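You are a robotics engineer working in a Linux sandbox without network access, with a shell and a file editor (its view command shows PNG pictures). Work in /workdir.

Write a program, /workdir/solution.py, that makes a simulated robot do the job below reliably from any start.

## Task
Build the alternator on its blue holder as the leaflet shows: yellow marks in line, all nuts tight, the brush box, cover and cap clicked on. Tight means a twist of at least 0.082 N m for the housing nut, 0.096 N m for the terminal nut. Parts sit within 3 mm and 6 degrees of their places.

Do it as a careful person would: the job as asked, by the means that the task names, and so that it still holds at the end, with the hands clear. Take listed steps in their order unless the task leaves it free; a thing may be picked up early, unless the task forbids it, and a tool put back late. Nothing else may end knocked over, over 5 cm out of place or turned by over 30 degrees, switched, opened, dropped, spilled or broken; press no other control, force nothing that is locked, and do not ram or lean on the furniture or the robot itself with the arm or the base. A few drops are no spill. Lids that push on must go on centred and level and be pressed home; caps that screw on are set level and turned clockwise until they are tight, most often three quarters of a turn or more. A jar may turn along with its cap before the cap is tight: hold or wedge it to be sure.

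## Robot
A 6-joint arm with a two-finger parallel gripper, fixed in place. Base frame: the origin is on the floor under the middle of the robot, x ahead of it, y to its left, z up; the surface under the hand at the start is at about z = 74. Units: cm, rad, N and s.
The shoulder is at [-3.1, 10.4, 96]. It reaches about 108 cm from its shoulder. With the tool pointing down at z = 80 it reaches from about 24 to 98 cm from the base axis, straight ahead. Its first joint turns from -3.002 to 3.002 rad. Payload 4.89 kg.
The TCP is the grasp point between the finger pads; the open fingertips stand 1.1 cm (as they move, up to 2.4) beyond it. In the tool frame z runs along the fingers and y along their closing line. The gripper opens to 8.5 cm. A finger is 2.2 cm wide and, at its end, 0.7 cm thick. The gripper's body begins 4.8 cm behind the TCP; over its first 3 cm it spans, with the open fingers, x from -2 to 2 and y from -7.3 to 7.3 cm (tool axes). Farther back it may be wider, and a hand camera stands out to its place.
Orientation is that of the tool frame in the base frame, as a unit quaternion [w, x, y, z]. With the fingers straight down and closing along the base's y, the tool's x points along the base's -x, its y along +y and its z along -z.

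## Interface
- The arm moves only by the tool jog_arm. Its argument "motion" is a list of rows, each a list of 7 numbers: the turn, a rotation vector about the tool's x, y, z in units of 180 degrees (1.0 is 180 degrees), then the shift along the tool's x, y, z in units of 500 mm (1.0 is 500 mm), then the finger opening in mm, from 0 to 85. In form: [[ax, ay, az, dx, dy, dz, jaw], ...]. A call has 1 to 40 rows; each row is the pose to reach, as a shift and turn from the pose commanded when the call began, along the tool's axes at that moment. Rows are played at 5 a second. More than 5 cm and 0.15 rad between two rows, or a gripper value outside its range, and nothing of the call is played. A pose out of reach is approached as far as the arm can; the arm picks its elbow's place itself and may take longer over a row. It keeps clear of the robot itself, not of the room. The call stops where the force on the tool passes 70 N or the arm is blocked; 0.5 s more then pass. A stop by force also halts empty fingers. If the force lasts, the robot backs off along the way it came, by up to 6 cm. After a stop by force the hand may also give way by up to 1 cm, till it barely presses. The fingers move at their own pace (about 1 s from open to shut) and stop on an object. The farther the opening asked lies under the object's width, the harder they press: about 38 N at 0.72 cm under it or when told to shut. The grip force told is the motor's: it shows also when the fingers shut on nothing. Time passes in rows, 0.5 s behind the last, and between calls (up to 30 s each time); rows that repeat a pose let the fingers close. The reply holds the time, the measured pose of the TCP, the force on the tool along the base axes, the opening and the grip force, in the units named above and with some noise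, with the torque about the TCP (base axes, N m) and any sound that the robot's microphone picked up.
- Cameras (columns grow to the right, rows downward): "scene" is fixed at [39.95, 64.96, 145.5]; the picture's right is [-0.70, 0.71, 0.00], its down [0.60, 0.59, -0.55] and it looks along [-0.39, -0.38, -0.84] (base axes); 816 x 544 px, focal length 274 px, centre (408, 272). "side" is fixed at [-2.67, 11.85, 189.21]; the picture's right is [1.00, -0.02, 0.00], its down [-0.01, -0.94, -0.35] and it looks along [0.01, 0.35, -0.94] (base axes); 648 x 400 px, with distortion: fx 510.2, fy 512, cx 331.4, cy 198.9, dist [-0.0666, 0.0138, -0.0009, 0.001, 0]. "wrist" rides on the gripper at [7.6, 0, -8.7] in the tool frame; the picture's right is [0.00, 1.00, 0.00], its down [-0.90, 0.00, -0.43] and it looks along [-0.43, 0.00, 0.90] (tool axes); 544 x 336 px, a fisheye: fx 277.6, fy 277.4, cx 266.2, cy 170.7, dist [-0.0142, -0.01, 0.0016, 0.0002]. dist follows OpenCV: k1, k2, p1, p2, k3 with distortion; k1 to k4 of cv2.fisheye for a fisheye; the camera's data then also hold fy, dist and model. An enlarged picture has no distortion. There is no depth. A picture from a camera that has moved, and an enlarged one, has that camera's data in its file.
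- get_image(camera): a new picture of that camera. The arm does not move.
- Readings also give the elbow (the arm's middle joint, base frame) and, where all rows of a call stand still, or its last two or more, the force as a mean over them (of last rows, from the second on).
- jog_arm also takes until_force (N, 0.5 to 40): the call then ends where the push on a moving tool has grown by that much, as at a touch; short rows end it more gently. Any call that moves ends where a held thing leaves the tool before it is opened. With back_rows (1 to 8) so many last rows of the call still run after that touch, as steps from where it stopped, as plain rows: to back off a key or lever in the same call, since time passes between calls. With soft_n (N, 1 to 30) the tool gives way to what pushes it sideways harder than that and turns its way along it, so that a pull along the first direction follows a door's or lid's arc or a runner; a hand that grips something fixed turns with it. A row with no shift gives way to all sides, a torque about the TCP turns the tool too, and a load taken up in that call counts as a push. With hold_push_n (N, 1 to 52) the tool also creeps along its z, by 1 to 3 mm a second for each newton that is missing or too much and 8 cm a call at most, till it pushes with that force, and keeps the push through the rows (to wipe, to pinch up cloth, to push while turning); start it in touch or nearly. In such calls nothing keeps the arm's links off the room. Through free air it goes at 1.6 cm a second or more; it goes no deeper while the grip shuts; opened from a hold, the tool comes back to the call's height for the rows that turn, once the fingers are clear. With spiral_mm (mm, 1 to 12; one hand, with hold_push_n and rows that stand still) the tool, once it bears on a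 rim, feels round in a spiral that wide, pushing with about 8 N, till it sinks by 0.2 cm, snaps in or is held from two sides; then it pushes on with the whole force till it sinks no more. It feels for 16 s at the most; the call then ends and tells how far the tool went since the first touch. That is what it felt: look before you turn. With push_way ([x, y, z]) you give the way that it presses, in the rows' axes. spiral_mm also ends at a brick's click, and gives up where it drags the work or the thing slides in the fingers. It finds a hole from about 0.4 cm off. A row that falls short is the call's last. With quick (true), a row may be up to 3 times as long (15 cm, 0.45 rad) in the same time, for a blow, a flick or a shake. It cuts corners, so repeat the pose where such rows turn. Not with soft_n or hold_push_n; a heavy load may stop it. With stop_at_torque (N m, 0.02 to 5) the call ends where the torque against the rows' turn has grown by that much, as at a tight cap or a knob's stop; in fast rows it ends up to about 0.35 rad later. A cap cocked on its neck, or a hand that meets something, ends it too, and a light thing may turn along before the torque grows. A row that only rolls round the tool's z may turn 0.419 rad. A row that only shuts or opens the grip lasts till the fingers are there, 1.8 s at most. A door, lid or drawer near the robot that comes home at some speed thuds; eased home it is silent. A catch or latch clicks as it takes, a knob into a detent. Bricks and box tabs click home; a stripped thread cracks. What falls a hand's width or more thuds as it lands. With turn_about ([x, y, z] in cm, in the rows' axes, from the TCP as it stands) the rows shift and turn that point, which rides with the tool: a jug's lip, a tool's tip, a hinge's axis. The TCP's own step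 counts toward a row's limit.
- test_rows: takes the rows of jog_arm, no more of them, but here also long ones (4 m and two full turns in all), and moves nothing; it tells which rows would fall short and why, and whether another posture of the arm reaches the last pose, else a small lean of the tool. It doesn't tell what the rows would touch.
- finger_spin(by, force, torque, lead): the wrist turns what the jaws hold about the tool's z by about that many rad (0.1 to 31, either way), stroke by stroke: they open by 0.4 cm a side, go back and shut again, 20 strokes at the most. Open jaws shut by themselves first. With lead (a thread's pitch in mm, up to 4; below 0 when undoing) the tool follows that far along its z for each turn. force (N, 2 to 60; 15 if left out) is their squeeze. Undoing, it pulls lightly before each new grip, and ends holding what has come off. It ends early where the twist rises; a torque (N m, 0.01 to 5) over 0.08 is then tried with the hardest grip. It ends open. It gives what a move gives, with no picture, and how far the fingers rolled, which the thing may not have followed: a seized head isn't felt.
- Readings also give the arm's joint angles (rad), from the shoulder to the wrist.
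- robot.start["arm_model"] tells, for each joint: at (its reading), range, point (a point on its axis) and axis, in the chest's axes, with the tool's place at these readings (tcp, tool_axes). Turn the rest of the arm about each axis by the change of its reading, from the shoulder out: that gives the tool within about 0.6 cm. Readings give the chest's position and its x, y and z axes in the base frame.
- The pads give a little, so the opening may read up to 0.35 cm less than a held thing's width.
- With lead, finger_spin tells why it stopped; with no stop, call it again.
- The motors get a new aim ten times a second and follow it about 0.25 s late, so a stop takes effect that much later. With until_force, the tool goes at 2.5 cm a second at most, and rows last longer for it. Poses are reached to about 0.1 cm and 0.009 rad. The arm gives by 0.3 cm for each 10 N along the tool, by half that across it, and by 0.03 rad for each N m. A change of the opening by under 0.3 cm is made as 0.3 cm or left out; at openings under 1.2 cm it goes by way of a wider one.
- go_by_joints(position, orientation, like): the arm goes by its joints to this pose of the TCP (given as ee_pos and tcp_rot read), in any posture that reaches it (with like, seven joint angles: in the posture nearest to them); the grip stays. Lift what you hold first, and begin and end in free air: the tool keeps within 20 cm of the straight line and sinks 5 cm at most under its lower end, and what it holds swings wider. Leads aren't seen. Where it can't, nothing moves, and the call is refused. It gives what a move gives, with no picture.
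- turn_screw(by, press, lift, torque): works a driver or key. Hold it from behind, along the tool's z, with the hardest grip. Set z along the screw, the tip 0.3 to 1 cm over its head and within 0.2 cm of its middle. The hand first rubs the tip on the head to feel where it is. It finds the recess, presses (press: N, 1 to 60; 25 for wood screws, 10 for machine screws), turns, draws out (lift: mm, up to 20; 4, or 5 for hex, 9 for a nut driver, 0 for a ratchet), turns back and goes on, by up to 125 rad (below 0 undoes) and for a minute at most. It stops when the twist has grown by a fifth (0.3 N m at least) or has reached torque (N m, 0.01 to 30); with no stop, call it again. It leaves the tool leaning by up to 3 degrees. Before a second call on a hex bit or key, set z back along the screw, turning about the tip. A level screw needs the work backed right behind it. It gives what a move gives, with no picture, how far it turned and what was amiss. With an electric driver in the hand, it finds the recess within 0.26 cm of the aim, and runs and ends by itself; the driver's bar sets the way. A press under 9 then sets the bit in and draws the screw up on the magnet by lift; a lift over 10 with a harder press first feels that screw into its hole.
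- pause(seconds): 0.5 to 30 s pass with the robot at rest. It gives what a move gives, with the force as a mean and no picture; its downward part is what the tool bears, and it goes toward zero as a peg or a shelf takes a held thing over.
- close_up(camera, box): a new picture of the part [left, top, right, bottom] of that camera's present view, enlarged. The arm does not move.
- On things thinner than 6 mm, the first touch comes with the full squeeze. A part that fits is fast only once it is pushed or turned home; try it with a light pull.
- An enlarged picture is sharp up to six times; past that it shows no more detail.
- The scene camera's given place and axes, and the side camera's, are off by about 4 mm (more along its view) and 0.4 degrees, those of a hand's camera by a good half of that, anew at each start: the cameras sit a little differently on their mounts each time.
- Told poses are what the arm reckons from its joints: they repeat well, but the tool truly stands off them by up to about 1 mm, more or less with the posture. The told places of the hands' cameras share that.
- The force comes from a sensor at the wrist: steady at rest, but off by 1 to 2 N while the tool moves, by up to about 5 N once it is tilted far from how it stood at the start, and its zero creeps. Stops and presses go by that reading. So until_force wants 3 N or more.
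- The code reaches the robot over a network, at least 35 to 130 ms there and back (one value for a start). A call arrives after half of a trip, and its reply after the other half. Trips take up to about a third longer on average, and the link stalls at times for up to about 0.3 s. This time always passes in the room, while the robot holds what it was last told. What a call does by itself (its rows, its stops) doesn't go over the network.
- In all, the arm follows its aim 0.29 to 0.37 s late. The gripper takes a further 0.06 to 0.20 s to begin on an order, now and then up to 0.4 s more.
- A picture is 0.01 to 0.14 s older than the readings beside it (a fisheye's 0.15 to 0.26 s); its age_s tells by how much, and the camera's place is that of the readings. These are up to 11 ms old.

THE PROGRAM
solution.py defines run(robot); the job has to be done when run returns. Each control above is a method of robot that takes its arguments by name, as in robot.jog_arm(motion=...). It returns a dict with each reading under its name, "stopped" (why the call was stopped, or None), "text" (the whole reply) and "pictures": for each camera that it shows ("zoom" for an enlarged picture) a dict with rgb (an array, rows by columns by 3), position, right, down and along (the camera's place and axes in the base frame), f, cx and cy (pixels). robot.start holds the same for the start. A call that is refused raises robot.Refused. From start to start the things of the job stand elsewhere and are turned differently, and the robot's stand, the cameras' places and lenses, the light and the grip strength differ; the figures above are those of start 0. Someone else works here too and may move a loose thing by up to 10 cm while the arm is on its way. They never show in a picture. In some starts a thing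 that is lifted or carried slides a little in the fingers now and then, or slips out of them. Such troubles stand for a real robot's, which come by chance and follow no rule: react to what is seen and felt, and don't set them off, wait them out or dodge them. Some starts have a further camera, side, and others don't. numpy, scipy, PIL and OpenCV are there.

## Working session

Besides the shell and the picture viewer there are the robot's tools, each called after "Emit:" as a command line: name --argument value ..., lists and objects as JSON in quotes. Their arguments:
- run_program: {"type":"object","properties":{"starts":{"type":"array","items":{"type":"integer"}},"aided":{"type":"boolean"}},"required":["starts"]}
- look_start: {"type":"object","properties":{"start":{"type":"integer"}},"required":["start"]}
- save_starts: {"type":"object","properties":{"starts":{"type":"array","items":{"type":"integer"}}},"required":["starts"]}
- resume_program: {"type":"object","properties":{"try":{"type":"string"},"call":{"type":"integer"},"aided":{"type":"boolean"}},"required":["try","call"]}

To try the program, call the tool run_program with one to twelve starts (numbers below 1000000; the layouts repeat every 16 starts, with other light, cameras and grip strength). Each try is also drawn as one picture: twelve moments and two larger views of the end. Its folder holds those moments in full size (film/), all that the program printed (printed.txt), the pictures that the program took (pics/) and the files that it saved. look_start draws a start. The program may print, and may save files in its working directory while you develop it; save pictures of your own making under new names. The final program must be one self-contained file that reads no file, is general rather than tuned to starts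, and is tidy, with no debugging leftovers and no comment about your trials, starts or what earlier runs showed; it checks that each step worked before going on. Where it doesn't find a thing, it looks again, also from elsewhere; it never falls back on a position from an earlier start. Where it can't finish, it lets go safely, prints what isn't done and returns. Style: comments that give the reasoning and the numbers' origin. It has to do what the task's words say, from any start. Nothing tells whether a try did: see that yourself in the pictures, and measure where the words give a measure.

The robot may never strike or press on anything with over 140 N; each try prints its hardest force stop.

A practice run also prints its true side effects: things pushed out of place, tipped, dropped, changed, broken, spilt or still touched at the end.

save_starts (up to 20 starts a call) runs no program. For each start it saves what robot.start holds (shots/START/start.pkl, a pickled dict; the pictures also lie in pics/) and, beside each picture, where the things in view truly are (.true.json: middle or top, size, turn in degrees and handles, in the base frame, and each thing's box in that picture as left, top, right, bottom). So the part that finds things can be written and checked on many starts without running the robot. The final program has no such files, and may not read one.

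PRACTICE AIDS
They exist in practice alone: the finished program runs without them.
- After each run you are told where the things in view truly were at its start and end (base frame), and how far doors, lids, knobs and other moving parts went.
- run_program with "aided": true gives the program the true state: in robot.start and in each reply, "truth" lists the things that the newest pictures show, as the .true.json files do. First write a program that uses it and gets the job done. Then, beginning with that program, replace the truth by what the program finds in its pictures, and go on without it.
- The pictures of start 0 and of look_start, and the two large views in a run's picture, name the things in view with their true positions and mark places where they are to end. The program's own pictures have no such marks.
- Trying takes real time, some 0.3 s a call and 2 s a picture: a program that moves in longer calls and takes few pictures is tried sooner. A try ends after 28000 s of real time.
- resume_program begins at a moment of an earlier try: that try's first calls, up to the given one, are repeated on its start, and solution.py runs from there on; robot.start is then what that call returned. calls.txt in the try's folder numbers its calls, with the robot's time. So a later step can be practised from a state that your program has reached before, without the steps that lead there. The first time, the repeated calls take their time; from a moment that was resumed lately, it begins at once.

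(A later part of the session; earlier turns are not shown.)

```bash
cd /workdir && cat src/a_head.py src/b_shapes.py
```

```text
"""Builds the small alternator on its blue holder, in the leaflet's order.

Units are cm, rad and N.  Each part has a frame of its own: the origin lies on its axis at the
height of its foot, and once it is built in, its yellow mark points along -y and the holder's
thick pin stands on +x.  All sizes were measured on enlarged pictures of the parts.
"""
import math

import cv2
import numpy as np
from scipy.spatial.transform import Rotation

PI = math.pi
UP = np.array([0.0, 0.0, 1.0])


def wrap(angle):
    return (angle + PI) % (2 * PI) - PI


def turn(vector):
    return Rotation.from_rotvec(vector).as_matrix()


def rotvec(matrix):
    return Rotation.from_matrix(matrix).as_rotvec()


def heading(angle):
    return np.array([math.cos(angle), math.sin(angle), 0.0])


def norm(vector):
    return float(np.linalg.norm(vector))


class Pose:
    """A frame: its origin p and its axes, the columns of R."""

    def __init__(self, p=(0, 0, 0), R=None):
        self.p = np.array(p, float)
        self.R = np.eye(3) if R is None else np.array(R, float)

    @staticmethod
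    def level(p, yaw=0.0):
        return Pose(p, turn(yaw * UP))

    def __matmul__(self, other):
        return Pose(self.p + self.R @ other.p, self.R @ other.R)

    def inverse(self):
        return Pose(-self.R.T @ self.p, self.R.T)

    def out(self, points):
        """Points of this frame, in the outer one."""
        return np.asarray(points, float) @ self.R.T + self.p

    def into(self, points):
        return (np.asarray(points, float) - self.p) @ self.R

    def shifted(self, by):
        return Pose(self.p + by, self.R)

    def raised(self, by):
        return self.shifted(by * UP)

    @property
    def yaw(self):
        return math.atan2(self.R[1, 0] - self.R[0, 1], self.R[0, 0] + self.R[1, 1])

    @property
    def tilt(self):
        return math.acos(min(1.0, max(-1.0, self.R[2, 2])))


class Trouble(Exception):
    """A step did not work out."""


# ------------------------------------------------------------------------------------------
# Outlines: the edges of each part that show in a picture
# ------------------------------------------------------------------------------------------

class Shape:
    """Edge points with their tangents, and the upright tubes that may hide them."""

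    def __init__(self, spacing, period=2 * PI):
        self.spacing = spacing
        self.period = period            # the turn after which it looks the same; 0 if round
        self.points, self.tangents = np.zeros((0, 3)), np.zeros((0, 3))
        self.walls, self.solids = [], []

    def _add(self, points, tangents):
        self.points = np.vstack([self.points, points])
        self.tangents = np.vstack([self.tangents, tangents])
        return self

    def ring(self, r, z, at=(0, 0), middle=0.0, span=2 * PI):
        n = max(math.ceil(r * span / self.spacing), math.ceil(2 * span))
        a = middle + span * ((np.arange(n) + 0.5) / n - 0.5)
        return self._add(np.c_[at[0] + r * np.cos(a), at[1] + r * np.sin(a), np.full(n, z)],
                         np.c_[-np.sin(a), np.cos(a), np.zeros(n)])

    def lines(self, corners, z, closed=True):
        corners = np.c_[np.array(corners, float), np.full(len(corners), z)]
        for a, b in zip(corners, np.roll(corners, -1, axis=0) if closed else corners[1:]):
            n = math.ceil(norm(b - a) / self.spacing)
            self._add(a + np.outer((np.arange(n) + 0.5) / n, b - a),
                      np.tile((b - a) / norm(b - a), (n, 1)))
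        return self

    def wall(self, r, low, high, at=(0, 0)):
        """An upright cylinder, of which the two flanks show."""
        self.walls.append((np.array(at, float), r, low, high))
        return self

    def solid(self, r, low, high, at=(0, 0), bore=-1.0):
        self.solids.append((np.array(at, float), r, bore, low, high))
        return self

    def seen_from(self, eye):
        """The edge points that the part itself leaves free to an eye in its own frame."""
        points, tangents = [self.points], [self.tangents]
        for at, r, low, high in self.walls:
            way = eye[:2] - at
            z = np.linspace(low, high, max(3, math.ceil((high - low) / self.spacing / 1.5)))
            for side in (-1, 1):
                a = math.atan2(way[1], way[0]) + side * math.acos(min(1.0, r / norm(way)))
                points.append(np.c_[np.tile(at + r * heading(a)[:2], (len(z), 1)), z])
                tangents.append(np.tile(UP, (len(z), 1)))
        points, tangents = np.vstack(points), np.vstack(tangents)
        slope = (eye[:2] - points[:, :2]) / np.maximum(eye[2] - points[:, 2:], 0.1)
        free = np.ones(len(points), bool)
        for at, r, bore, low, high in self.solids:
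            # The sight line climbs through the tube's height from `first` to `last`.
            first, last = np.maximum(low - points[:, 2], 0.05), high - points[:, 2]
            foot = points[:, :2] - at
            nearest = np.clip(-(foot * slope).sum(1) / ((slope ** 2).sum(1) + 1e-9),
                              first, np.maximum(first, last))
            off = [np.linalg.norm(foot + slope * t[:, None], axis=1) for t in (nearest, first, last)]
            free &= ~((last > first) & (off[0] < r - 0.01) & (np.maximum(off[1], off[2]) > bore + 0.01))
        return points[free], tangents[free]


STUD_ANGLES = np.radians([45.0, 135.0, -141.9, -38.1])
STUDS = [6.155 * heading(a)[:2] for a in STUD_ANGLES]
TERMINAL = np.array([3.345, -1.355])    # the copper stud; the rectifier's peg mirrors it
PEG = TERMINAL * [-1, 1]
REGULATOR_AT = np.array([0.0, -3.64])


def holder_shape():
    s = Shape(0.35)
    s.ring(4.165, 3.52).ring(2.8, 3.52).ring(4.165, 0.59).ring(2.8, 0.59).solid(4.165, 0, 3.52, bore=2.8)
    s.lines([(9.48, 5.49), (-9.48, 5.49), (-9.48, -5.49), (9.48, -5.49)], 0.57)
    for x, r, tip in ((7.2, 0.47, 0.236), (-6.8, 0.307, 0.153)):
        at = (x, 0)
        s.ring(0.79, 3.93, at).wall(0.79, 0.8, 3.7, at).solid(0.79, 0, 3.93, at)
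        s.ring(tip, 6.19, at).wall(r, 4.1, 5.5, at).solid(r, 0, 5.9, at)
    return s


def drive_end_shape():
    s = Shape(0.3)
    s.ring(5.41, 3.39).ring(5.175, 3.39).solid(5.41, 0.3, 3.39, bore=4.7)
    s.ring(2.25, 1.67).ring(1.91, 1.67).ring(0.97, 0.31).solid(2.25, 0, 1.67, bore=1.85)
    for x, hole, end in ((7.2, 0.496, 1.12), (-6.8, 0.33, 0.96)):
        s.ring(hole, 1.59, (x, 0)).ring(end, 1.59, (x, 0), 0 if x > 0 else PI, 2.2)
    for at in STUDS:
        s.wall(0.28, 4.0, 9.4, at).ring(0.19, 9.83, at).solid(0.28, 2, 9.7, at)
    return s


def slip_ring_end_shape():
    s = Shape(0.22)
    s.ring(1.456, 4.62).ring(0.85, 4.62).solid(1.456, 0, 4.62, bore=0.85)
    for a, span in ((0, 0.8), (PI / 2, 1.0), (PI, 0.8), (-PI / 2, 1.25)):
        s.ring(5.39, 3.55, middle=a + (0.06 * math.cos(a)), span=span)
    for a, at in zip(STUD_ANGLES, STUDS):
        s.ring(0.34, 3.55, at).ring(0.745, 3.55, at, a, 2.4)
    s.wall(0.284, 3.8, 9.6, TERMINAL).ring(0.21, 10.0, TERMINAL).solid(0.284, 0, 9.85, TERMINAL)
    s.wall(0.244, 3.7, 4.6, PEG)
    for x in (-1.1, 1.1):
        s.wall(0.19, 3.7, 4.4, REGULATOR_AT + [x, 0])
    return s


def rectifier_shape():
    s = Shape(0.2)
    s.ring(2.38, 0.87, middle=PI / 2, span=3.3).ring(4.585, 0.87, middle=PI / 2, span=3.3)
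    s.ring(0.84, 1.87, TERMINAL).ring(0.34, 1.87, TERMINAL).solid(0.84, 0, 1.87, TERMINAL)
    s.ring(0.84, 0.76, PEG).ring(0.3, 0.76, PEG)
    for k in range(6):
        diode = 3.095 * heading(PI / 2 + (k - 2.5) * 0.544)
        s.ring(0.583, 1.0, diode).ring(0.42, 1.18, diode)
    return s


def regulator_shape():
    s = Shape(0.1, PI)
    s.lines([(1.7, 0.695), (-1.7, 0.695), (-1.7, -0.695), (1.7, -0.695)], 0.895).solid(0.78, 0, 1.7)
    s.ring(0.238, 0.895, (1.1, 0)).ring(0.238, 0.895, (-1.1, 0))
    for k in range(4):
        for side in (-0.05, 0.05):
            x = (k - 1.5) * 0.298 + side
            s.lines([(x, -0.5), (x, 0.5)], 1.94, closed=False)
    return s


def brush_box_shape():
    s = Shape(0.1)
    s.ring(1.14, 1.9).ring(1.14, 0.0).wall(1.14, 0.2, 1.6).solid(1.14, 0, 1.9).solid(0.85, 0, 1.6, (0, -1.7))
    s.lines([(0.8, -1.1), (0.8, -2.557), (-0.8, -2.557), (-0.8, -1.1)], 1.63, closed=False)
    for x in (-1, 1):
        s.lines([(x * 0.265, -1.17), (x * 0.531, -1.17), (x * 0.531, -2.35), (x * 0.265, -2.35)], 1.765)
    return s


def cover_shape():
    s = Shape(0.3)
    s.ring(5.196, 3.42).ring(5.196, 0.0).solid(5.196, 0, 3.42)
    s.ring(1.683, 3.42).ring(1.683, 4.4).ring(1.5, 4.63).solid(1.683, 0, 4.4)
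    s.spacing = 0.12    # the hole and the mark are all that tell how it is turned
    s.ring(0.76, 3.42, TERMINAL)
    return s.lines([(0.46, -3.9), (-0.46, -3.9), (-0.46, -5.12), (0.46, -5.12)], 3.42)


def nut_shape(flats, height):
    s = Shape(0.07, PI / 3)
    s.lines([flats / math.sqrt(3) * heading(PI / 6 + k * PI / 3)[:2] for k in range(6)], height - 0.09)
    return s.ring(0.369, height).ring(flats / 2, 0.0).solid(flats / 2, 0, height - 0.09)


def bearing_shape(outer, seal_out, seal_in, bore, height):
    s = Shape(0.15, 0)
    for r in (outer, seal_out, seal_in, bore):
        s.ring(r, height)
    return s


def stator_shape():
    s = Shape(0.35, 0)
    s.ring(4.99, 3.41).ring(4.99, 1.0).ring(3.836, 3.41).ring(3.836, 1.0).wall(4.99, 1.1, 3.3)
    s.ring(4.564, 4.34).ring(3.983, 4.34)
    return s.solid(4.99, 1.0, 3.41, bore=3.836).solid(4.564, 0, 4.34, bore=3.983)


def rotor_shape():
    s = Shape(0.12, 0)
    s.ring(0.36, 13.79).wall(0.591, 9.7, 13.3).solid(0.591, 8.7, 13.5)
    s.ring(0.881, 9.51).ring(0.881, 8.7).solid(0.881, 8.7, 9.51)
    s.spacing = 0.4
    return s.ring(3.7, 7.8).wall(3.74, 4.8, 7.2)


def cap_shape():
    s = Shape(0.08, 0).ring(0.447, 1.524).ring(0.745, 1.22).ring(0.745, 0.06).wall(0.745, 0.1, 1.1)
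    return s.solid(0.745, 0, 1.22).solid(0.55, 0, 1.42)


def bush_shape():
    s = Shape(0.1, 0).ring(1.042, 2.325).ring(0.338, 2.325).ring(1.042, 1.61).ring(0.674, 0.05)
    return s.wall(0.674, 0.1, 1.4).solid(1.042, 1.61, 2.325).solid(0.674, 0, 1.61)


def sleeve_shape():
    return Shape(0.12, 0).ring(1.642, 0.85).ring(0.979, 0.85).ring(1.642, 0.02).solid(1.642, 0, 0.85)


SHAPES = {
    "holder": holder_shape(),
    "drive end housing": drive_end_shape(),
    "large bearing": bearing_shape(1.724, 1.479, 1.0, 0.754, 1.06),
    "stator": stator_shape(),
    "rotor": rotor_shape(),
    "small bearing": bearing_shape(1.376, 1.19, 0.821, 0.633, 0.76),
    "sleeve": sleeve_shape(),
    "slip ring housing": slip_ring_end_shape(),
    "housing nut": nut_shape(1.19, 1.11),
    "rectifier": rectifier_shape(),
    "regulator": regulator_shape(),
    "brush box": brush_box_shape(),
    "cover": cover_shape(),
    "bush": bush_shape(),
    "terminal nut": nut_shape(1.41, 0.9),
    "cap": cap_shape(),
}
```

```bash
cd /workdir && cat src/c_vision.py dev/xlib.py dev/sheet.py dev/mk.sh dev/truth.py
```

```text
# ------------------------------------------------------------------------------------------
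# Vision: outlines are searched for in a picture, then fitted to its edges
# ------------------------------------------------------------------------------------------

def tip_reach(opening):
    """How far the fingertips stand beyond the TCP.  They swing on links 5.7 cm long."""
    return math.sqrt(5.7 ** 2 - (opening / 2 - 0.55) ** 2) - 3.25


class View:
    """A picture without distortion, and where the hand was when it was taken."""

    def __init__(self, picture, fix=None, tool=None, opening=0.0):
        self.rgb = np.asarray(picture["rgb"])
        self.f, self.centre = picture["f"], np.array([picture["cx"], picture["cy"]])
        axes = np.array([picture[k] for k in ("right", "down", "along")], float).T
        self.told = Pose(picture["position"], turn(rotvec(axes)))
        self.camera = self.told @ fix if fix else self.told
        self.tool, self.opening = tool, opening
        # The root evens out the contrast of dark and bright parts.
        self.image = cv2.GaussianBlur(np.sqrt(self.rgb.astype(np.float32) / 255), (0, 0), 1.0)

    def project(self, points):
        q = self.camera.into(points)
        return q[..., :2] / np.maximum(q[..., 2:], 1e-3) * self.f + self.centre

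    def scale(self, point):
        """Pixels to a cm at that point."""
        return self.f / max(self.camera.into(point)[2], 1.0)

    def on_plane(self, pixel, z):
        ray = np.append((np.asarray(pixel, float) - self.centre) / self.f, 1.0) @ self.camera.R.T
        return self.camera.p + ray * (z - self.camera.p[2]) / ray[2]

    def shows(self, points, margin=4):
        """Whether points lie in the picture and not behind a finger (2.2 cm wide)."""
        pixels = self.project(points)
        free = ((pixels > margin) & (pixels < np.array(self.rgb.shape[1::-1]) - 1 - margin)).all(-1)
        if self.tool:
            q, eye = self.tool.into(points), self.tool.into(self.camera.p)
            for x in (-1.15, 0.0, 1.15):
                share = (x - q[..., 0]) / np.maximum(eye[0] - q[..., 0], 1e-3)
                cross = q + share[..., None] * (eye - q)
                aside = np.abs(cross[..., 1]) - self.opening / 2
                above = tip_reach(self.opening) + 0.05 - cross[..., 2]
                free &= ~((share > 0) & (above > 0) & (aside > -0.08) & (aside < 0.9 + 0.5 * above))
        return free

    def sample(self, image, points):
        pixels = self.project(points).astype(np.float32)
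        return cv2.remap(image, pixels[..., 0], pixels[..., 1], cv2.INTER_LINEAR,
                         borderMode=cv2.BORDER_REPLICATE)

    def edges(self, points, tangents, window):
        """For each point the nearest strong edge across its tangent: normal, offset, strength."""
        pixels = self.project(points)
        along = self.project(points + 0.01 * tangents) - pixels
        along /= np.linalg.norm(along, axis=1, keepdims=True) + 1e-12
        normals = np.c_[-along[:, 1], along[:, 0]]
        steps = np.arange(-window - 2, window + 3)
        profile = 0
        for aside in (-1.5, 0.0, 1.5):
            at = (pixels + aside * along)[:, None] + normals[:, None] * steps[None, :, None]
            at = at.astype(np.float32)
            profile = profile + cv2.remap(self.image, at[..., 0], at[..., 1], cv2.INTER_LINEAR,
                                          borderMode=cv2.BORDER_REPLICATE) / 3
        slope = np.linalg.norm(profile[:, 2:] - profile[:, :-2], axis=2) / 2
        before, here, after = slope[:, :-2], slope[:, 1:-1], slope[:, 2:]
        peaks = here * (here >= before) * (here >= after)
        best = np.argmax(np.sqrt(peaks) * np.exp(-0.5 * (steps[2:-2] / (0.8 * window)) ** 2), axis=1)
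        a, b, c, strength = (v[np.arange(len(best)), best] for v in (before, here, after, peaks))
        offset = steps[2:-2][best] + np.clip(0.5 * (a - c) / np.minimum(a - 2 * b + c, -1e-9), -0.5, 0.5)
        # The wood's grain stays under 0.005 a pixel; the parts' edges have 0.02 and more.
        return normals, offset, np.clip((strength - 0.004) / 0.012, 0, 1)


def visible_edges(shape, pose, view):
    points, tangents = shape.seen_from(pose.into(view.camera.p))
    points, tangents = pose.out(points), tangents @ pose.R.T
    free = view.shows(points)
    return points[free], tangents[free], len(free)


def support(shape, pose, view):
    """The share of the outline in view that lies on an edge of the picture, within 0.3 mm."""
    points, tangents, count = visible_edges(shape, pose, view)
    if len(points) < 0.25 * count:
        return 0.0
    near = max(1.3, 0.03 * view.scale(points.mean(0)))
    _, offset, strength = view.edges(points, tangents, math.ceil(near) + 2)
    return float(np.mean(strength * (np.abs(offset) < near)))


def fit(shape, start, views, slack, windows=(0.2, 0.12, 0.07, 0.05, 0.04), axes=np.eye(3), fix=None):
    """Moves the outline onto the edges of the views, by robust least squares.

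    `slack` tells how far the pose may be off: three shifts and three turns along `axes`.  With
    `fix`, the camera's place on the hand is fitted too, and returned with the pose."""
    pivot = shape.points.mean(0)
    slack = np.r_[slack, [0.3] * 3 + [0.006] * 3] if fix else np.array(slack, float)
    slack = np.maximum(slack, 1e-6)
    total, pose = np.zeros(len(slack)), start
    for window in windows:
        rows, misses, weights, scales = [], [], [], []
        for view in views:
            points, tangents, _ = visible_edges(shape, pose, view)
            if len(points) < 5:
                continue
            reach = max(3, round(window * view.scale(points.mean(0))))
            normals, offset, strength = view.edges(points, tangents, reach)
            q = view.camera.into(points)
            grad = view.f / q[:, 2:] * np.c_[normals, -(normals * q[:, :2]).sum(1) / q[:, 2]]
            push = grad @ view.camera.R.T
            row = [push @ axes, np.cross(points - pose.out(pivot), push) @ axes]
            rows.append(np.hstack(row + [-grad, -np.cross(q, grad)] if fix else row))
            misses.append(offset)
            weights.append(strength)
            scales.append(np.full(len(offset), max(0.8, reach / 4)))
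        if not rows:
            break
        rows, misses = np.vstack(rows), np.concatenate(misses)
        weights, scales = np.concatenate(weights), np.concatenate(scales)
        step = np.zeros(len(slack))
        for _ in range(6):
            # Neighbouring points err together, so each counts as if it were good to 3 pixels.
            w = weights / (1 + ((misses - rows @ step) / scales) ** 2) / 3.0 ** 2
            step = np.linalg.solve(rows.T @ (rows * w[:, None]) + np.diag(slack ** -2),
                                   rows.T @ (w * misses) - total / slack ** 2)
        total += step
        R = turn(axes @ step[3:6]) @ pose.R
        pose = Pose(pose.out(pivot) + axes @ step[:3] - R @ pivot, R)
        if fix:
            fix = fix @ Pose(step[6:9], turn(step[9:]))
            for view in views:
                view.camera = view.told @ fix
    return (pose, fix) if fix else pose


def edge_field(view, centre, z, cell, half):
    """The edges of the picture, seen from above in the plane z, as doubled angles."""
    grid = np.arange(-half, half + 1) * cell
    points = np.dstack([*np.meshgrid(centre[0] + grid, centre[1] + grid), np.full((len(grid),) * 2, z)])
    blur = 0.5 * cell * view.scale([centre[0], centre[1], z])
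    image = view.sample(cv2.GaussianBlur(view.image, (0, 0), blur) if blur > 1 else view.image, points)
    gx, gy = (cv2.Sobel(image, cv2.CV_32F, *d, scale=1 / 8) for d in ((1, 0), (0, 1)))
    field = np.dstack([(gx * gx - gy * gy).sum(2), 2 * (gx * gy).sum(2)])
    # Every clear edge counts alike, so that a glint does not outweigh a whole outline.
    field *= (view.shows(points, 1) / ((gx * gx + gy * gy).sum(2) + 0.02 ** 2))[..., None]
    return cv2.GaussianBlur(field.astype(np.float32), (0, 0), 0.6)


def search(shape, view, centre, radius, count=3, cell=None):
    """The likeliest upright poses of a shape within `radius` of `centre`, with their scores."""
    size = np.linalg.norm(shape.points[:, :2], axis=1).max()
    cell = cell or max(0.04 + 0.018 * size, 1.0 / view.scale(centre))
    reach = math.ceil(radius / cell)
    pad = math.ceil((size + 1.2) / cell)
    turns = math.ceil(shape.period * size / (2 * cell)) if shape.period else 1
    base = np.median(shape.points[:, 2])
    fields, width = {}, 2 * reach + 1
    best, best_yaw = np.full((width, width), -1.0), np.zeros((width, width))
    for yaw in np.arange(turns) * shape.period / turns:
        pose = Pose.level(centre, yaw)
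        points, tangents = shape.seen_from(pose.into(view.camera.p))
        # Each point is looked up in the plane nearest to its height, as the camera sees it there.
        layers = centre[2] + base + 1.5 * np.round((points[:, 2] - base) / 1.5)
        eye = view.camera.p
        ends = [eye + (p - eye) * ((layers - eye[2]) / (p[:, 2] - eye[2]))[:, None]
                for p in (pose.out(points), pose.out(points + 0.01 * tangents))]
        angles = 2 * np.arctan2(*(ends[1] - ends[0])[:, 1::-1].T)
        cells = np.clip(np.round((ends[0] - centre)[:, :2] / cell).astype(int), -pad, pad) + pad
        score = np.zeros((width, width, 2), np.float32)
        for z, (i, j), way in zip(layers, cells, -np.c_[np.cos(angles), np.sin(angles)].astype(np.float32)):
            if z not in fields:
                fields[z] = edge_field(view, centre, z, cell, reach + pad)
            score += fields[z][j:j + width, i:i + width] * way
        score = score.sum(2) / len(points)
        if count > 1 and shape.period and turns > 1:
            fields.setdefault("all", []).append(score)
        best_yaw[score > best] = yaw
        best = np.maximum(best, score)
    stack = np.array(fields.get("all", [best]))
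    found = []
    for _ in range(count):
        k, j, i = np.unravel_index(np.argmax(stack), stack.shape)
        yaw = k * shape.period / turns if len(stack) > 1 else best_yaw[j, i]
        found.append((float(stack[k, j, i]), Pose.level(centre + np.array([i - reach, j - reach, 0]) * cell, yaw)))
        stack[np.arange(k - 3, k + 4) % len(stack), max(j - 3, 0):j + 4, max(i - 3, 0):i + 4] = -1
    return found


ON_BENCH = (1.0, 1.0, 0.08, 0, 0, 0.2)      # a part on the bench stands level; its height is known to 1 mm


def find(shape, view, centre, radius):
    """The best fitting upright pose near `centre`, with its support."""
    poses = [fit(shape, pose, [view], ON_BENCH) for _, pose in search(shape, view, centre, radius)]
    return max(((support(shape, pose, view), pose) for pose in poses), key=lambda pair: pair[0])


import numpy as np, cv2, math, pickle, time
from scipy.spatial.transform import Rotation as Rot
from PIL import Image

def unit(v):
    v=np.asarray(v,float); return v/np.linalg.norm(v)
def Rz(a):
    c,s=math.cos(a),math.sin(a); return np.array([[c,-s,0],[s,c,0],[0,0,1.]])
def down(yaw):
    return Rz(yaw)@np.diag([-1.,1,-1])
CAM_P=np.array([7.6,0,-8.7]); 
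CAM_R=np.array([[0,1,0],[-0.903,0,-0.4296],[-0.4296,0,0.903]]).T  # columns right, down, along in the tool frame

class X:
    def __init__(s,robot):
        s.r=robot; s.take(robot.start); s.jaw=85.; s.n=0; s.log=[]
    def take(s,r):
        s.last=r
        if 'ee_pos' in r:
            s.p=np.array(r['ee_pos'],float); q=r['tcp_rot']
            s.R=Rot.from_quat([q[1],q[2],q[3],q[0]]).as_matrix()
        return r
    def rows(s,p,R,jaw,step=4.0,turn=0.13):
        d=s.R.T@(np.asarray(p,float)-s.p); w=Rot.from_matrix(s.R.T@R).as_rotvec()
        pass
        n=max(1,math.ceil(np.linalg.norm(d)/step),math.ceil(np.linalg.norm(w)/turn))
        return [[*(w*k/n/math.pi),*(d*k/n/50),jaw] for k in range(1,n+1)]
    def move(s,p,R=None,jaw=None,step=4.0,hold=0,**kw):
        if R is None: R=s.R
        if jaw is not None: s.jaw=jaw
        while True:
            rows=s.rows(p,R,s.jaw,step)
            if len(rows)+hold<=40: break
            s.take(s.r.jog_arm(motion=[[float(x) for x in r] for r in rows[:36]],**kw))
            if s.last['stopped']: print('STOP',s.last['stopped']); return s.last
        rows+= [rows[-1]]*hold
        r=s.take(s.r.jog_arm(motion=[[float(x) for x in r] for r in rows],**kw))
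        if r['stopped']: print('STOP',r['stopped'])
        return r
    def look_pose(s,target,dist,az,el):
        """camera looks at the target from dist, heading az, depressed by el"""
        al=np.array([math.cos(az)*math.cos(el),math.sin(az)*math.cos(el),-math.sin(el)])
        # picture's down points away from the robot when the tool is down; camera is upside down
        rt=np.array([-math.sin(az),math.cos(az),0]); dn=np.cross(al,rt)
        Rc=np.array([rt,dn,al]).T
        R=Rc@CAM_R.T
        U,_,Vt=np.linalg.svd(R); R=U@Vt
        p=np.asarray(target)-al*dist-R@CAM_P
        return p,R
    def pic(s,name=None):
        r=s.r.get_image(camera='wrist'); p=r['pictures']['wrist']; s.wp=p
        s.save(p,name); return p
    def save(s,p,name):
        if name:
            d=dict(p); d['tcp']=s.p.copy(); d['R']=s.R.copy(); d['reading']={k:v for k,v in s.last.items() if k not in('pictures','text','truth')}
            pickle.dump(d,open(f'{name}.pkl','wb'))
    def zoom(s,P,half,name=None):
        """close-up round the point P, half width in cm"""
        Rc=s.R@CAM_R; c=s.p+s.R@CAM_P
        v=Rc.T@(np.asarray(P)-c); th=math.atan2(np.hypot(v[0],v[1]),v[2]); rr=np.hypot(v[0],v[1])+1e-9
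        td=th*(1-0.0142*th**2-0.01*th**4)
        u=266.2+277.6*td*v[0]/rr; w=170.7+277.4*td*v[1]/rr
        h=277.6*half/np.linalg.norm(v)
        box=[u-h,w-h*336/544,u+h,w+h*336/544]
        box=[int(round(b)) for b in box]
        r=s.r.close_up(camera='wrist',box=box); p=r['pictures']['zoom']; s.save(p,name); return p
import pickle,sys,glob,numpy as np,cv2
from PIL import Image
def sheet(files,out,cols=4,size=400,flip=False):
    ims=[]
    for f in files:
        im=pickle.load(open(f,'rb'))['rgb'] if f.endswith('.pkl') else np.array(Image.open(f).convert('RGB'))
        if flip: im=im[::-1,::-1]
        h=int(im.shape[0]*size/im.shape[1])
        im=cv2.resize(im,(size,h),interpolation=cv2.INTER_AREA)
        cv2.putText(im,f.split('/')[-1].rsplit('.',1)[0],(3,14),0,0.45,(255,255,0),1)
        ims.append(im)
    H=max(i.shape[0] for i in ims)
    ims=[np.pad(i,((0,H-i.shape[0]),(0,0),(0,0))) for i in ims]
    while len(ims)%cols: ims.append(np.zeros_like(ims[0]))
    Image.fromarray(np.vstack([np.hstack(ims[i:i+cols]) for i in range(0,len(ims),cols)])).save(out)
if __name__=='__main__':
    a=sys.argv[1:]
    sheet(a[3:],'tmp/s.png',int(a[0]),int(a[1]),a[2]=='f')
#!/bin/bash
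cd /workdir; cat "$@" > solution.py; python3 -m py_compile solution.py
import json,glob,numpy as np
def truth(s):
    out={}
    L=[]
    for f in sorted(glob.glob(f'/workdir/shots/{s}/pics/*.true.json')):
        for t in json.load(open(f))['things']:
            key=(t['name'],tuple(t['centre']))
            if key not in out: out[key]=t
    return list(out.values())
```

View /workdir/tmp/leaf.png

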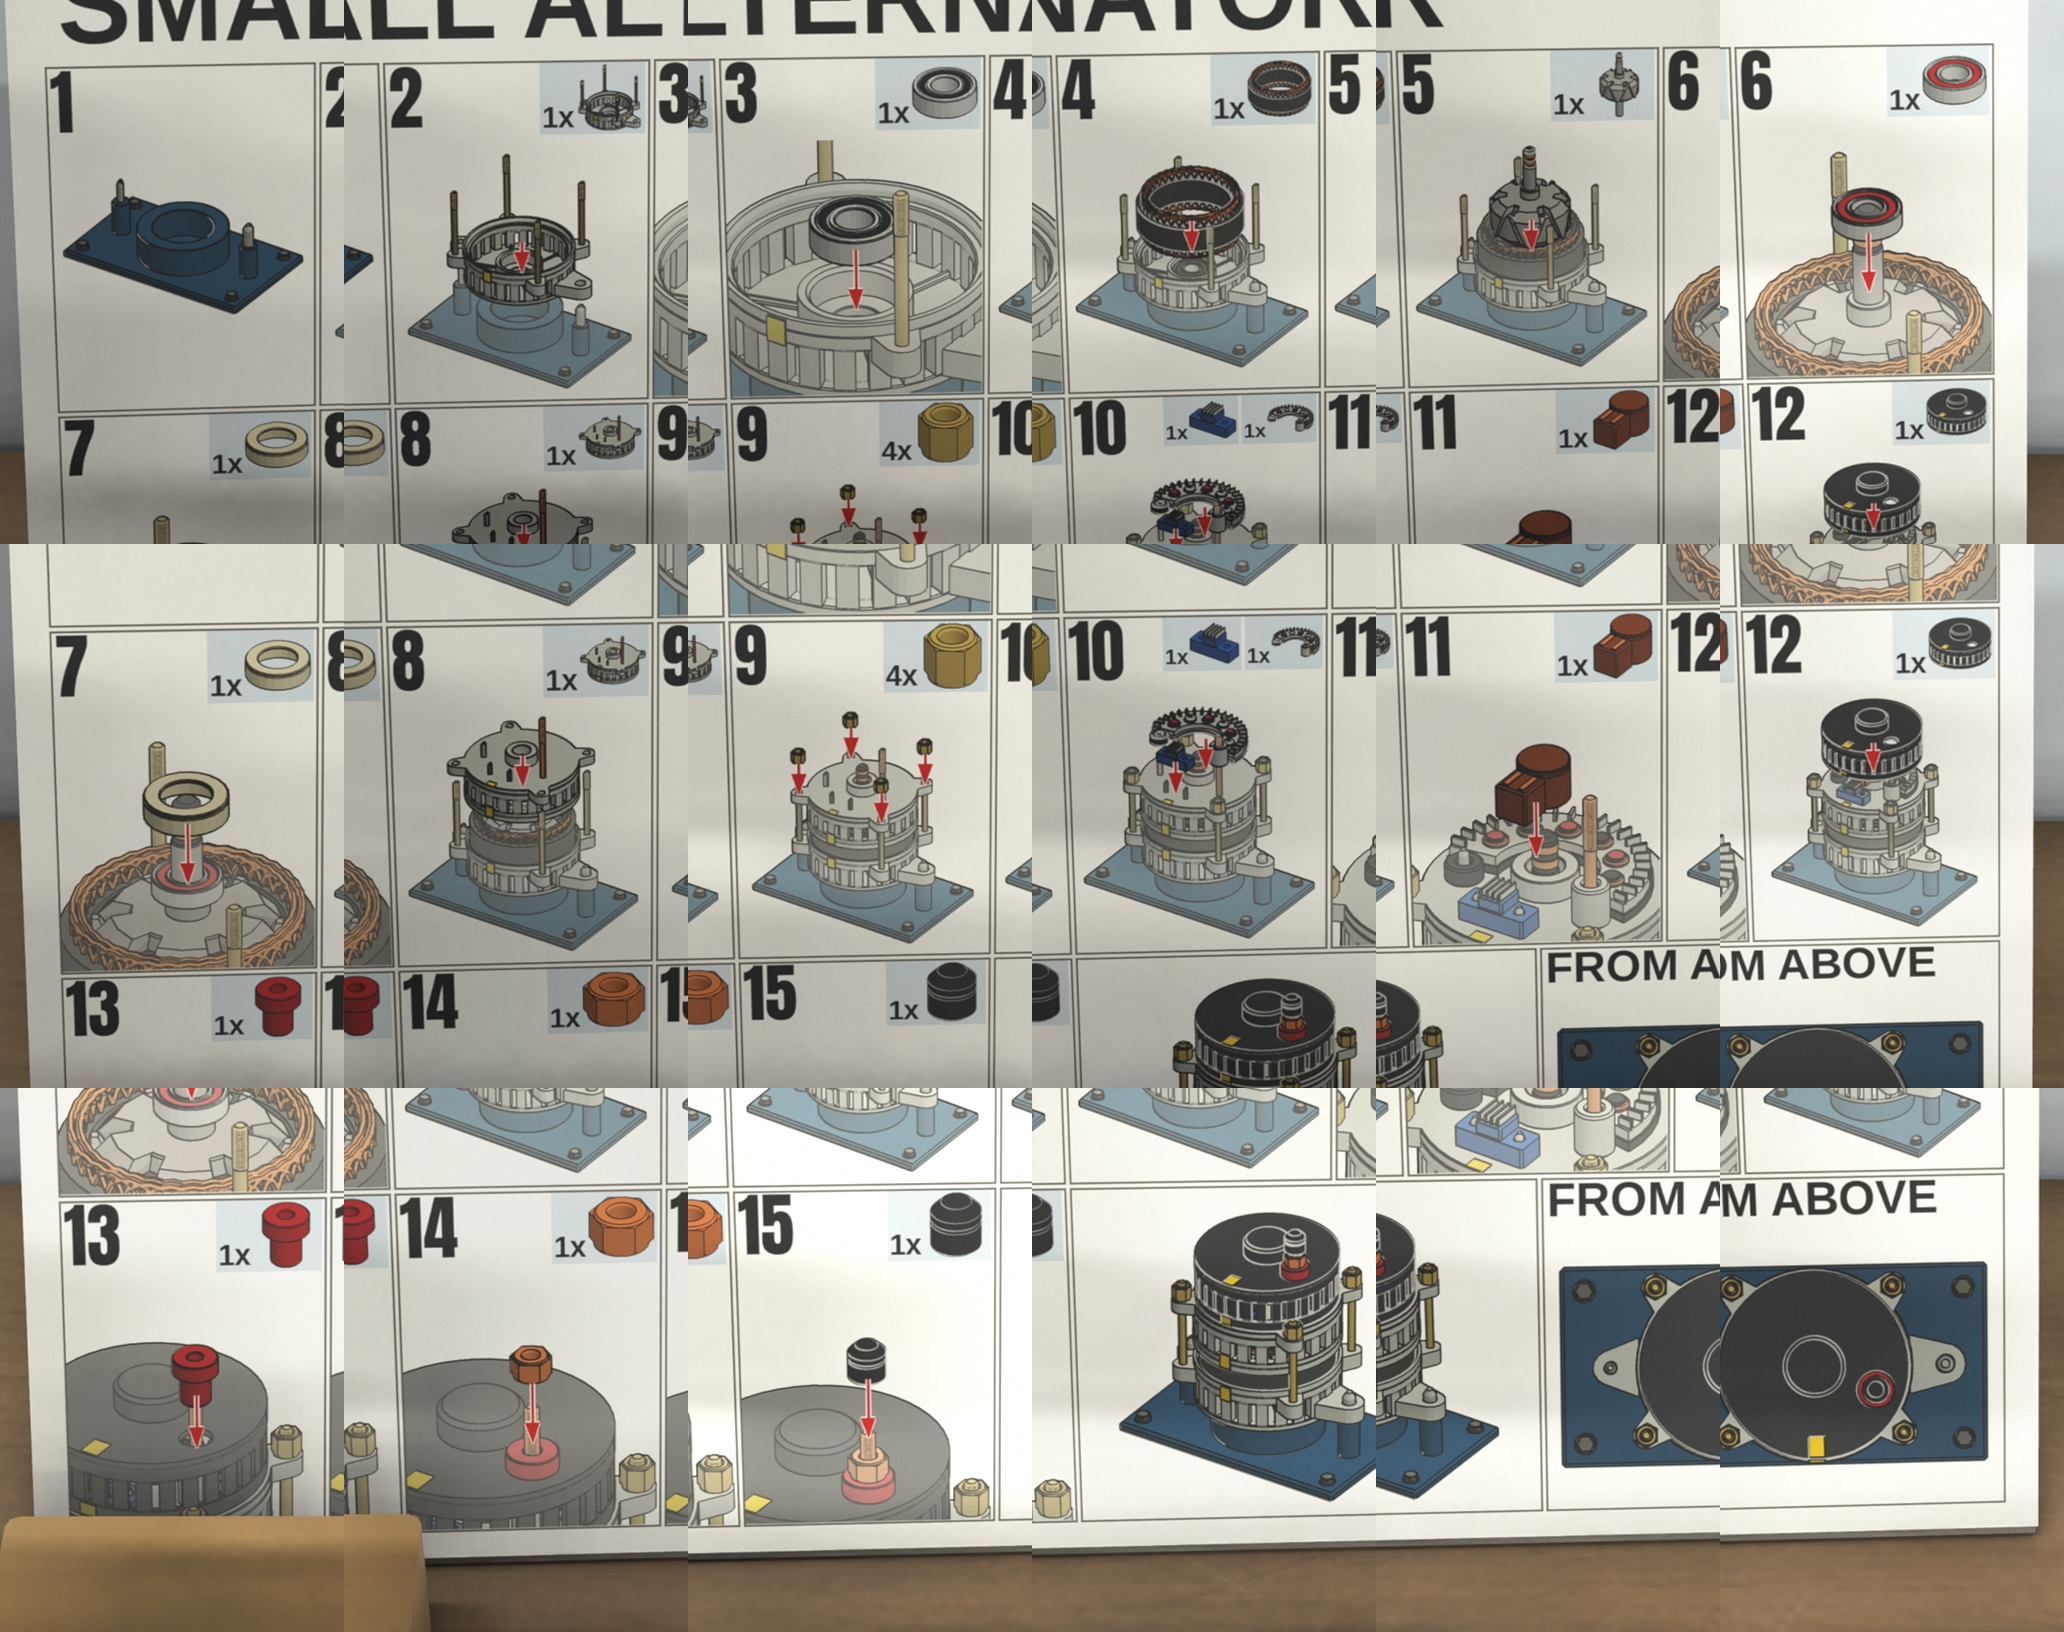

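View /workdir/start0/pics/000_wrist.png

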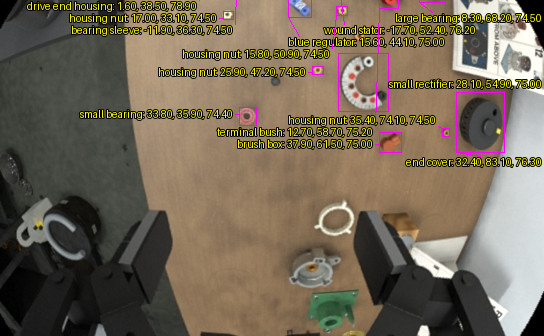

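View /workdir/tmp/ov0.png

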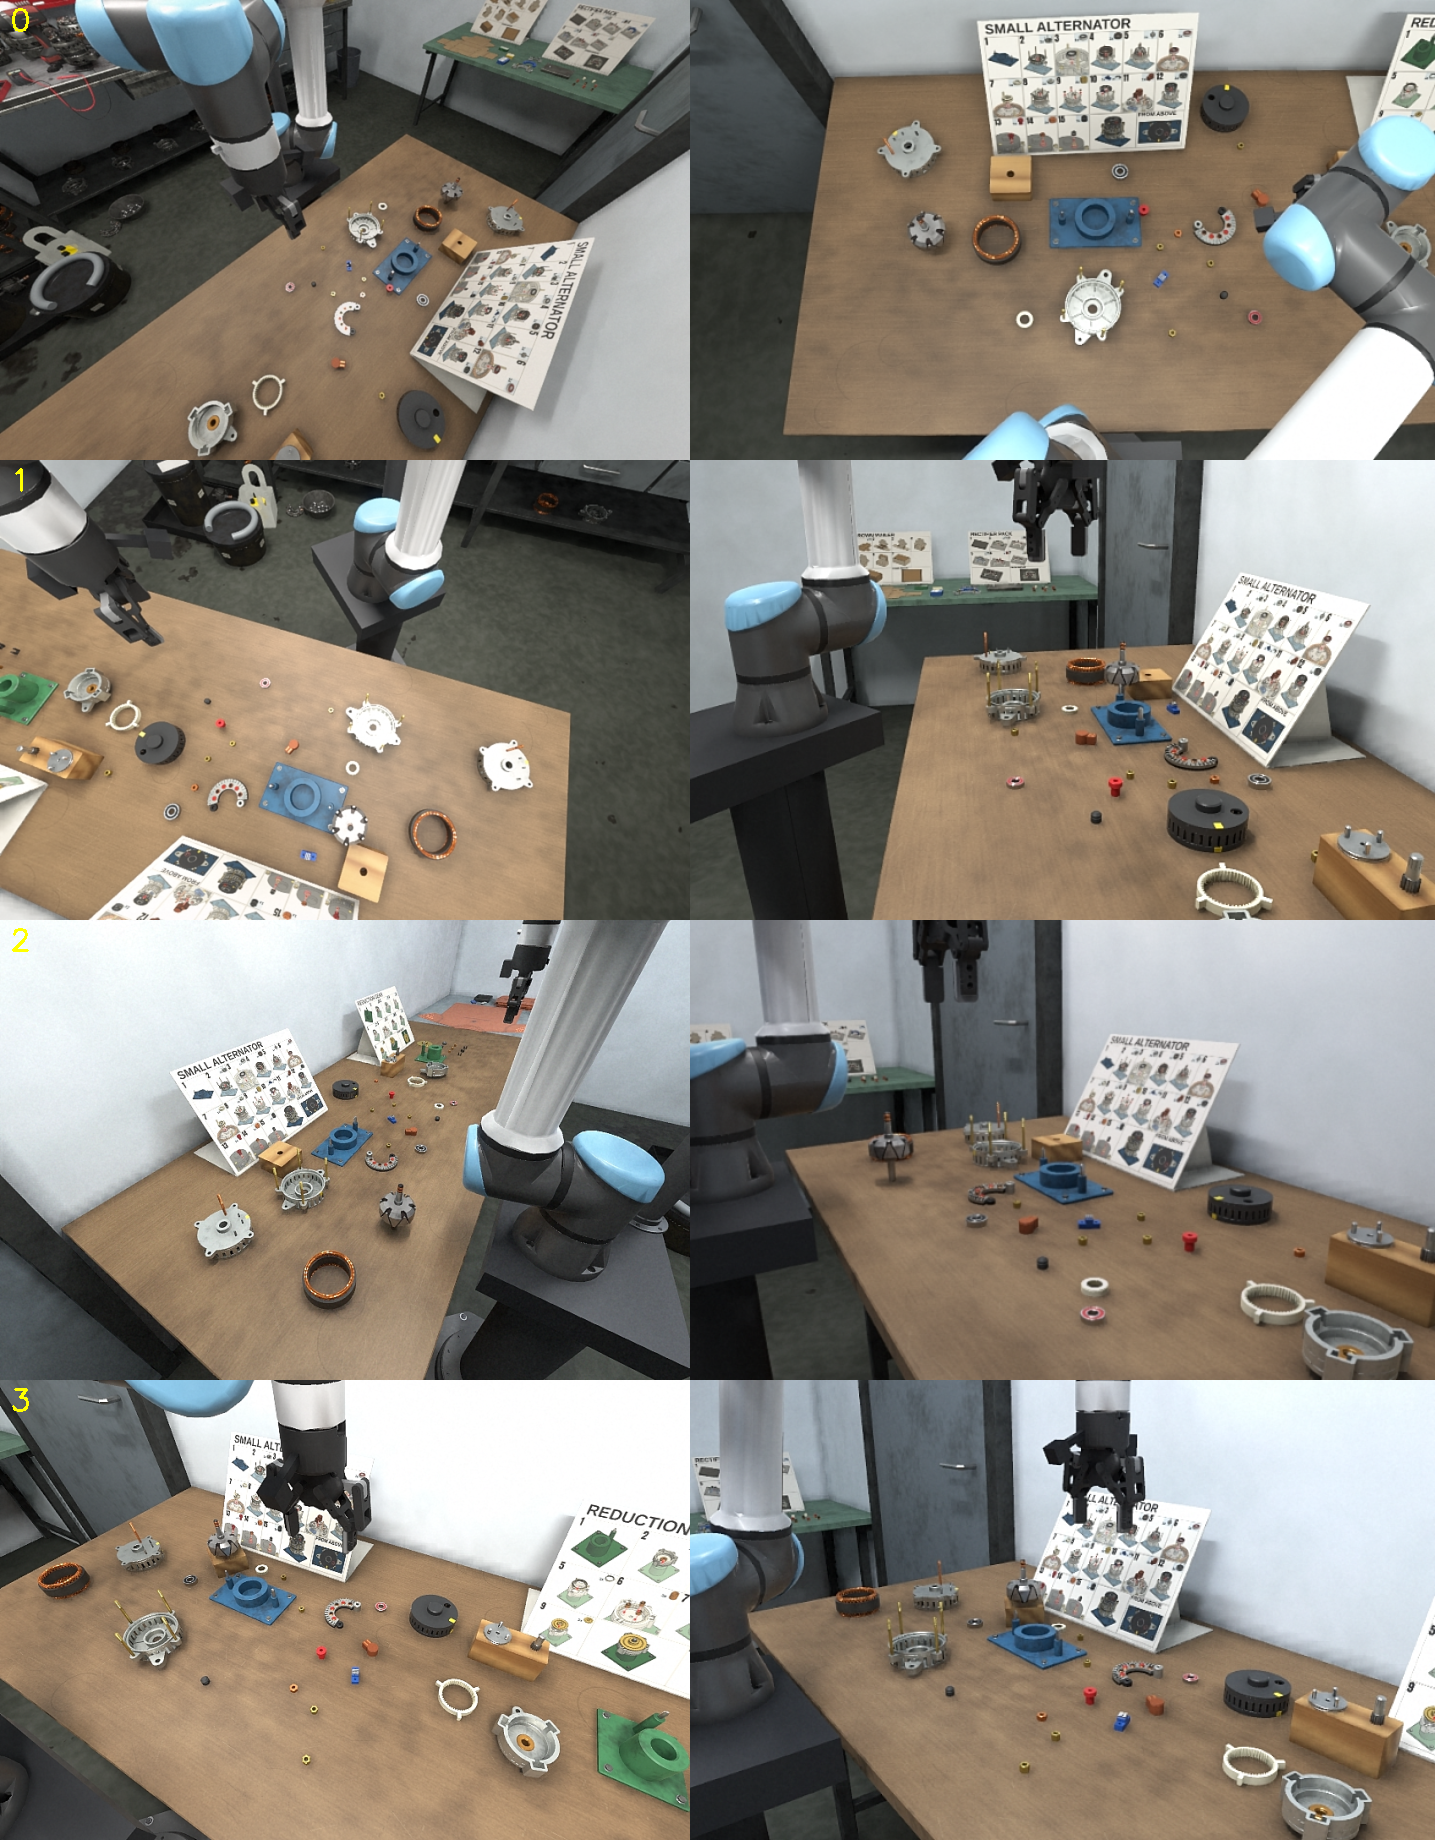

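```bash
cd /workdir && cat solution.py | tail -60; ls runs tmp; ls runs/008_start0 | head -100; cat tmp/t1.py
```

```text
        """camera looks at the target from dist, heading az, depressed by el"""
        al=np.array([math.cos(az)*math.cos(el),math.sin(az)*math.cos(el),-math.sin(el)])
        # picture's down points away from the robot when the tool is down; camera is upside down
        rt=np.array([-math.sin(az),math.cos(az),0]); dn=np.cross(al,rt)
        Rc=np.array([rt,dn,al]).T
        R=Rc@CAM_R.T
        U,_,Vt=np.linalg.svd(R); R=U@Vt
        p=np.asarray(target)-al*dist-R@CAM_P
        return p,R
    def pic(s,name=None):
        r=s.r.get_image(camera='wrist'); p=r['pictures']['wrist']; s.wp=p
        s.save(p,name); return p
    def save(s,p,name):
        if name:
            d=dict(p); d['tcp']=s.p.copy(); d['R']=s.R.copy(); d['reading']={k:v for k,v in s.last.items() if k not in('pictures','text','truth')}
            pickle.dump(d,open(f'{name}.pkl','wb'))
    def zoom(s,P,half,name=None):
        """close-up round the point P, half width in cm"""
        Rc=s.R@CAM_R; c=s.p+s.R@CAM_P
        v=Rc.T@(np.asarray(P)-c); th=math.atan2(np.hypot(v[0],v[1]),v[2]); rr=np.hypot(v[0],v[1])+1e-9
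        td=th*(1-0.0142*th**2-0.01*th**4)
        u=266.2+277.6*td*v[0]/rr; w=170.7+277.4*td*v[1]/rr
        h=277.6*half/np.linalg.norm(v)
        box=[u-h,w-h*336/544,u+h,w+h*336/544]
        box=[int(round(b)) for b in box]
        r=s.r.close_up(camera='wrist',box=box); p=r['pictures']['zoom']; s.save(p,name); return p
def run(robot):
    x=X(robot)
    x.move([-20,42,95],down(2.0),hold=3)
    x.move([-25,40,82],down(2.0))
    print('settle',x.p,x.last['time'])
    for i in range(4):
        r=x.take(robot.pause(seconds=0.5)); w=x.pic(); print(x.p,r['tcp_rot'],w['position'],w['along'],w['right'],r['ft_force'])
    print(r['text'])
    for jaw in (85,55,35,22,12,0):
        x.move([-25,40,78],down(2.0),jaw=jaw,hold=6)
        w=x.last['grip_width']
        r=x.move([-25,40,74],step=0.2,until_force=4)
        print('jaw',jaw,w,'z',x.p,r['ft_force'],r['stopped'])
        r=x.take(robot.pause(seconds=0.5)); print('   ',x.p,r['ft_force'])
        if jaw==55: print(r['text'])
    x.move([-25,40,80],down(2.0),jaw=30,hold=6)
    robot.close_up(camera='side',box=[170,220,280,290]);x.pic()
    for az in (2.2,1.6,1.0,0.5,0,-0.5,-1.0):
      for z in (77,88,100):
        out=[]
        for dpsi in (0,1.57,2.6,-1.57,-2.6):
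            e=np.array([math.cos(az),math.sin(az),0]); o=np.array([6,0,z])
            if dpsi==0: 
                x.move([x.p[0],x.p[1],104]); x.move(np.array([6,0,104])+e*50,down(az-.27))
            rows=[]
            for rr in [50]+list(range(44,19,-1)):
                j1=az-math.asin(13.33/rr)
                R=down(j1+dpsi); d=x.R.T@(o+e*rr-x.p); w=Rot.from_matrix(x.R.T@R).as_rotvec()
                rows.append([float(a) for a in (*(w/math.pi),*(d/50),30)])
            t=robot.test_rows(motion=rows)['text']
            if az==2.2 and z==77 and dpsi==0: print(t)
            import re
            m=re.search(r'row (\d+)',t); out.append(46-int(m.group(1)) if m else 0)
        print(az,z,out)
runs:
002_start1
003_start0
004_start0
005_start0
006_start0
007_start0
008_start0
009_start0

tmp:
he.py
he0.npy
leaf.png
leaf.py
m1.py
m2.py
mount.py
o1.py
o2.py
ov.py
ov0.png
ov1.png
ov2.png
ov3.png
s.png
s2.png
t1.py
calls.txt
de_0.pkl
de_1.pkl
de_2.pkl
de_4.pkl
de_5.pkl
de_7.pkl
de_9.pkl
film
film.png
holder_0.pkl
holder_1.pkl
holder_2.pkl
holder_4.pkl
holder_5.pkl
holder_7.pkl
holder_9.pkl
lb_0.pkl
lb_1.pkl
lb_2.pkl
lb_4.pkl
lb_5.pkl
lb_7.pkl
lb_8.pkl
pics
pinA_1.pkl
pinA_7.pkl
pinA_9.pkl
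pinB_1.pkl
pinB_7.pkl
pinB_9.pkl
printed.txt
rotor_0.pkl
rotor_1.pkl
rotor_2.pkl
rotor_4.pkl
rotor_5.pkl
rotor_7.pkl
rotor_9.pkl
rtop_1.pkl
rtop_7.pkl
rtop_9.pkl
sleeve_0.pkl
sleeve_1.pkl
sleeve_2.pkl
sleeve_4.pkl
sleeve_5.pkl
sleeve_7.pkl
sleeve_9.pkl
solution.py
sr_0.pkl
sr_1.pkl
sr_2.pkl
sr_4.pkl
sr_5.pkl
sr_6.pkl
stator_0.pkl
stator_1.pkl
stator_2.pkl
stator_4.pkl
stator_5.pkl
stator_7.pkl
stator_9.pkl
import sys,time,pickle,glob
exec(open('src/a_head.py').read()+open('src/b_shapes.py').read()+open('src/c_vision.py').read())
h=np.array([0.15,0.15,0.12,0.0045,0.0023,-0.0045]); fix=Pose(h[:3],turn(h[3:]))
T={'sb':('small bearing',33.75,35.95),'cap':('cap',27.97,40.59),'nut':('housing nut',25.9,47.25),'rect':('rectifier',27.41,56.0),'brush':('brush box',38.35,61.0),'cover':('cover',32.41,83.13),'tnut':('terminal nut',19.75,53.94),'bush':('bush',12.71,58.73),'reg':('regulator',15.59,44.21),
'lb':('large bearing',8.27,68.22),'holder':('holder',2.495,56.75),'de':('drive end housing',1.5,38.33),'sleeve':('sleeve',-11.93,36.34),'stator':('stator',-17.73,52.48),'rotor':('rotor',-31,52.92),'sr':('slip ring housing',-37.19,73.32)}
np.set_printoptions(suppress=True,precision=3)
for k,(n,x,y) in T.items():
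    run='008' if k in 'lb holder de sleeve stator rotor sr'.split() else '007'
    out=[];t0=time.time()
    for i in (0,1,2):
        d=pickle.load(open(f'runs/{run}_start0/{k}_{i}.pkl','rb')); v=View(d,fix,Pose(d['tcp'],d['R']),8.53)
        s,p=find(SHAPES[n],v,np.array([x+.6,y-.5,74]),1.5)
        out.append('%.2f %s %.3f'%(s,p.p-[x,y,74],p.yaw))
    print(k,len(SHAPES[n].points),' | '.join(out),'%.2fs'%((time.time()-t0)/3))
```

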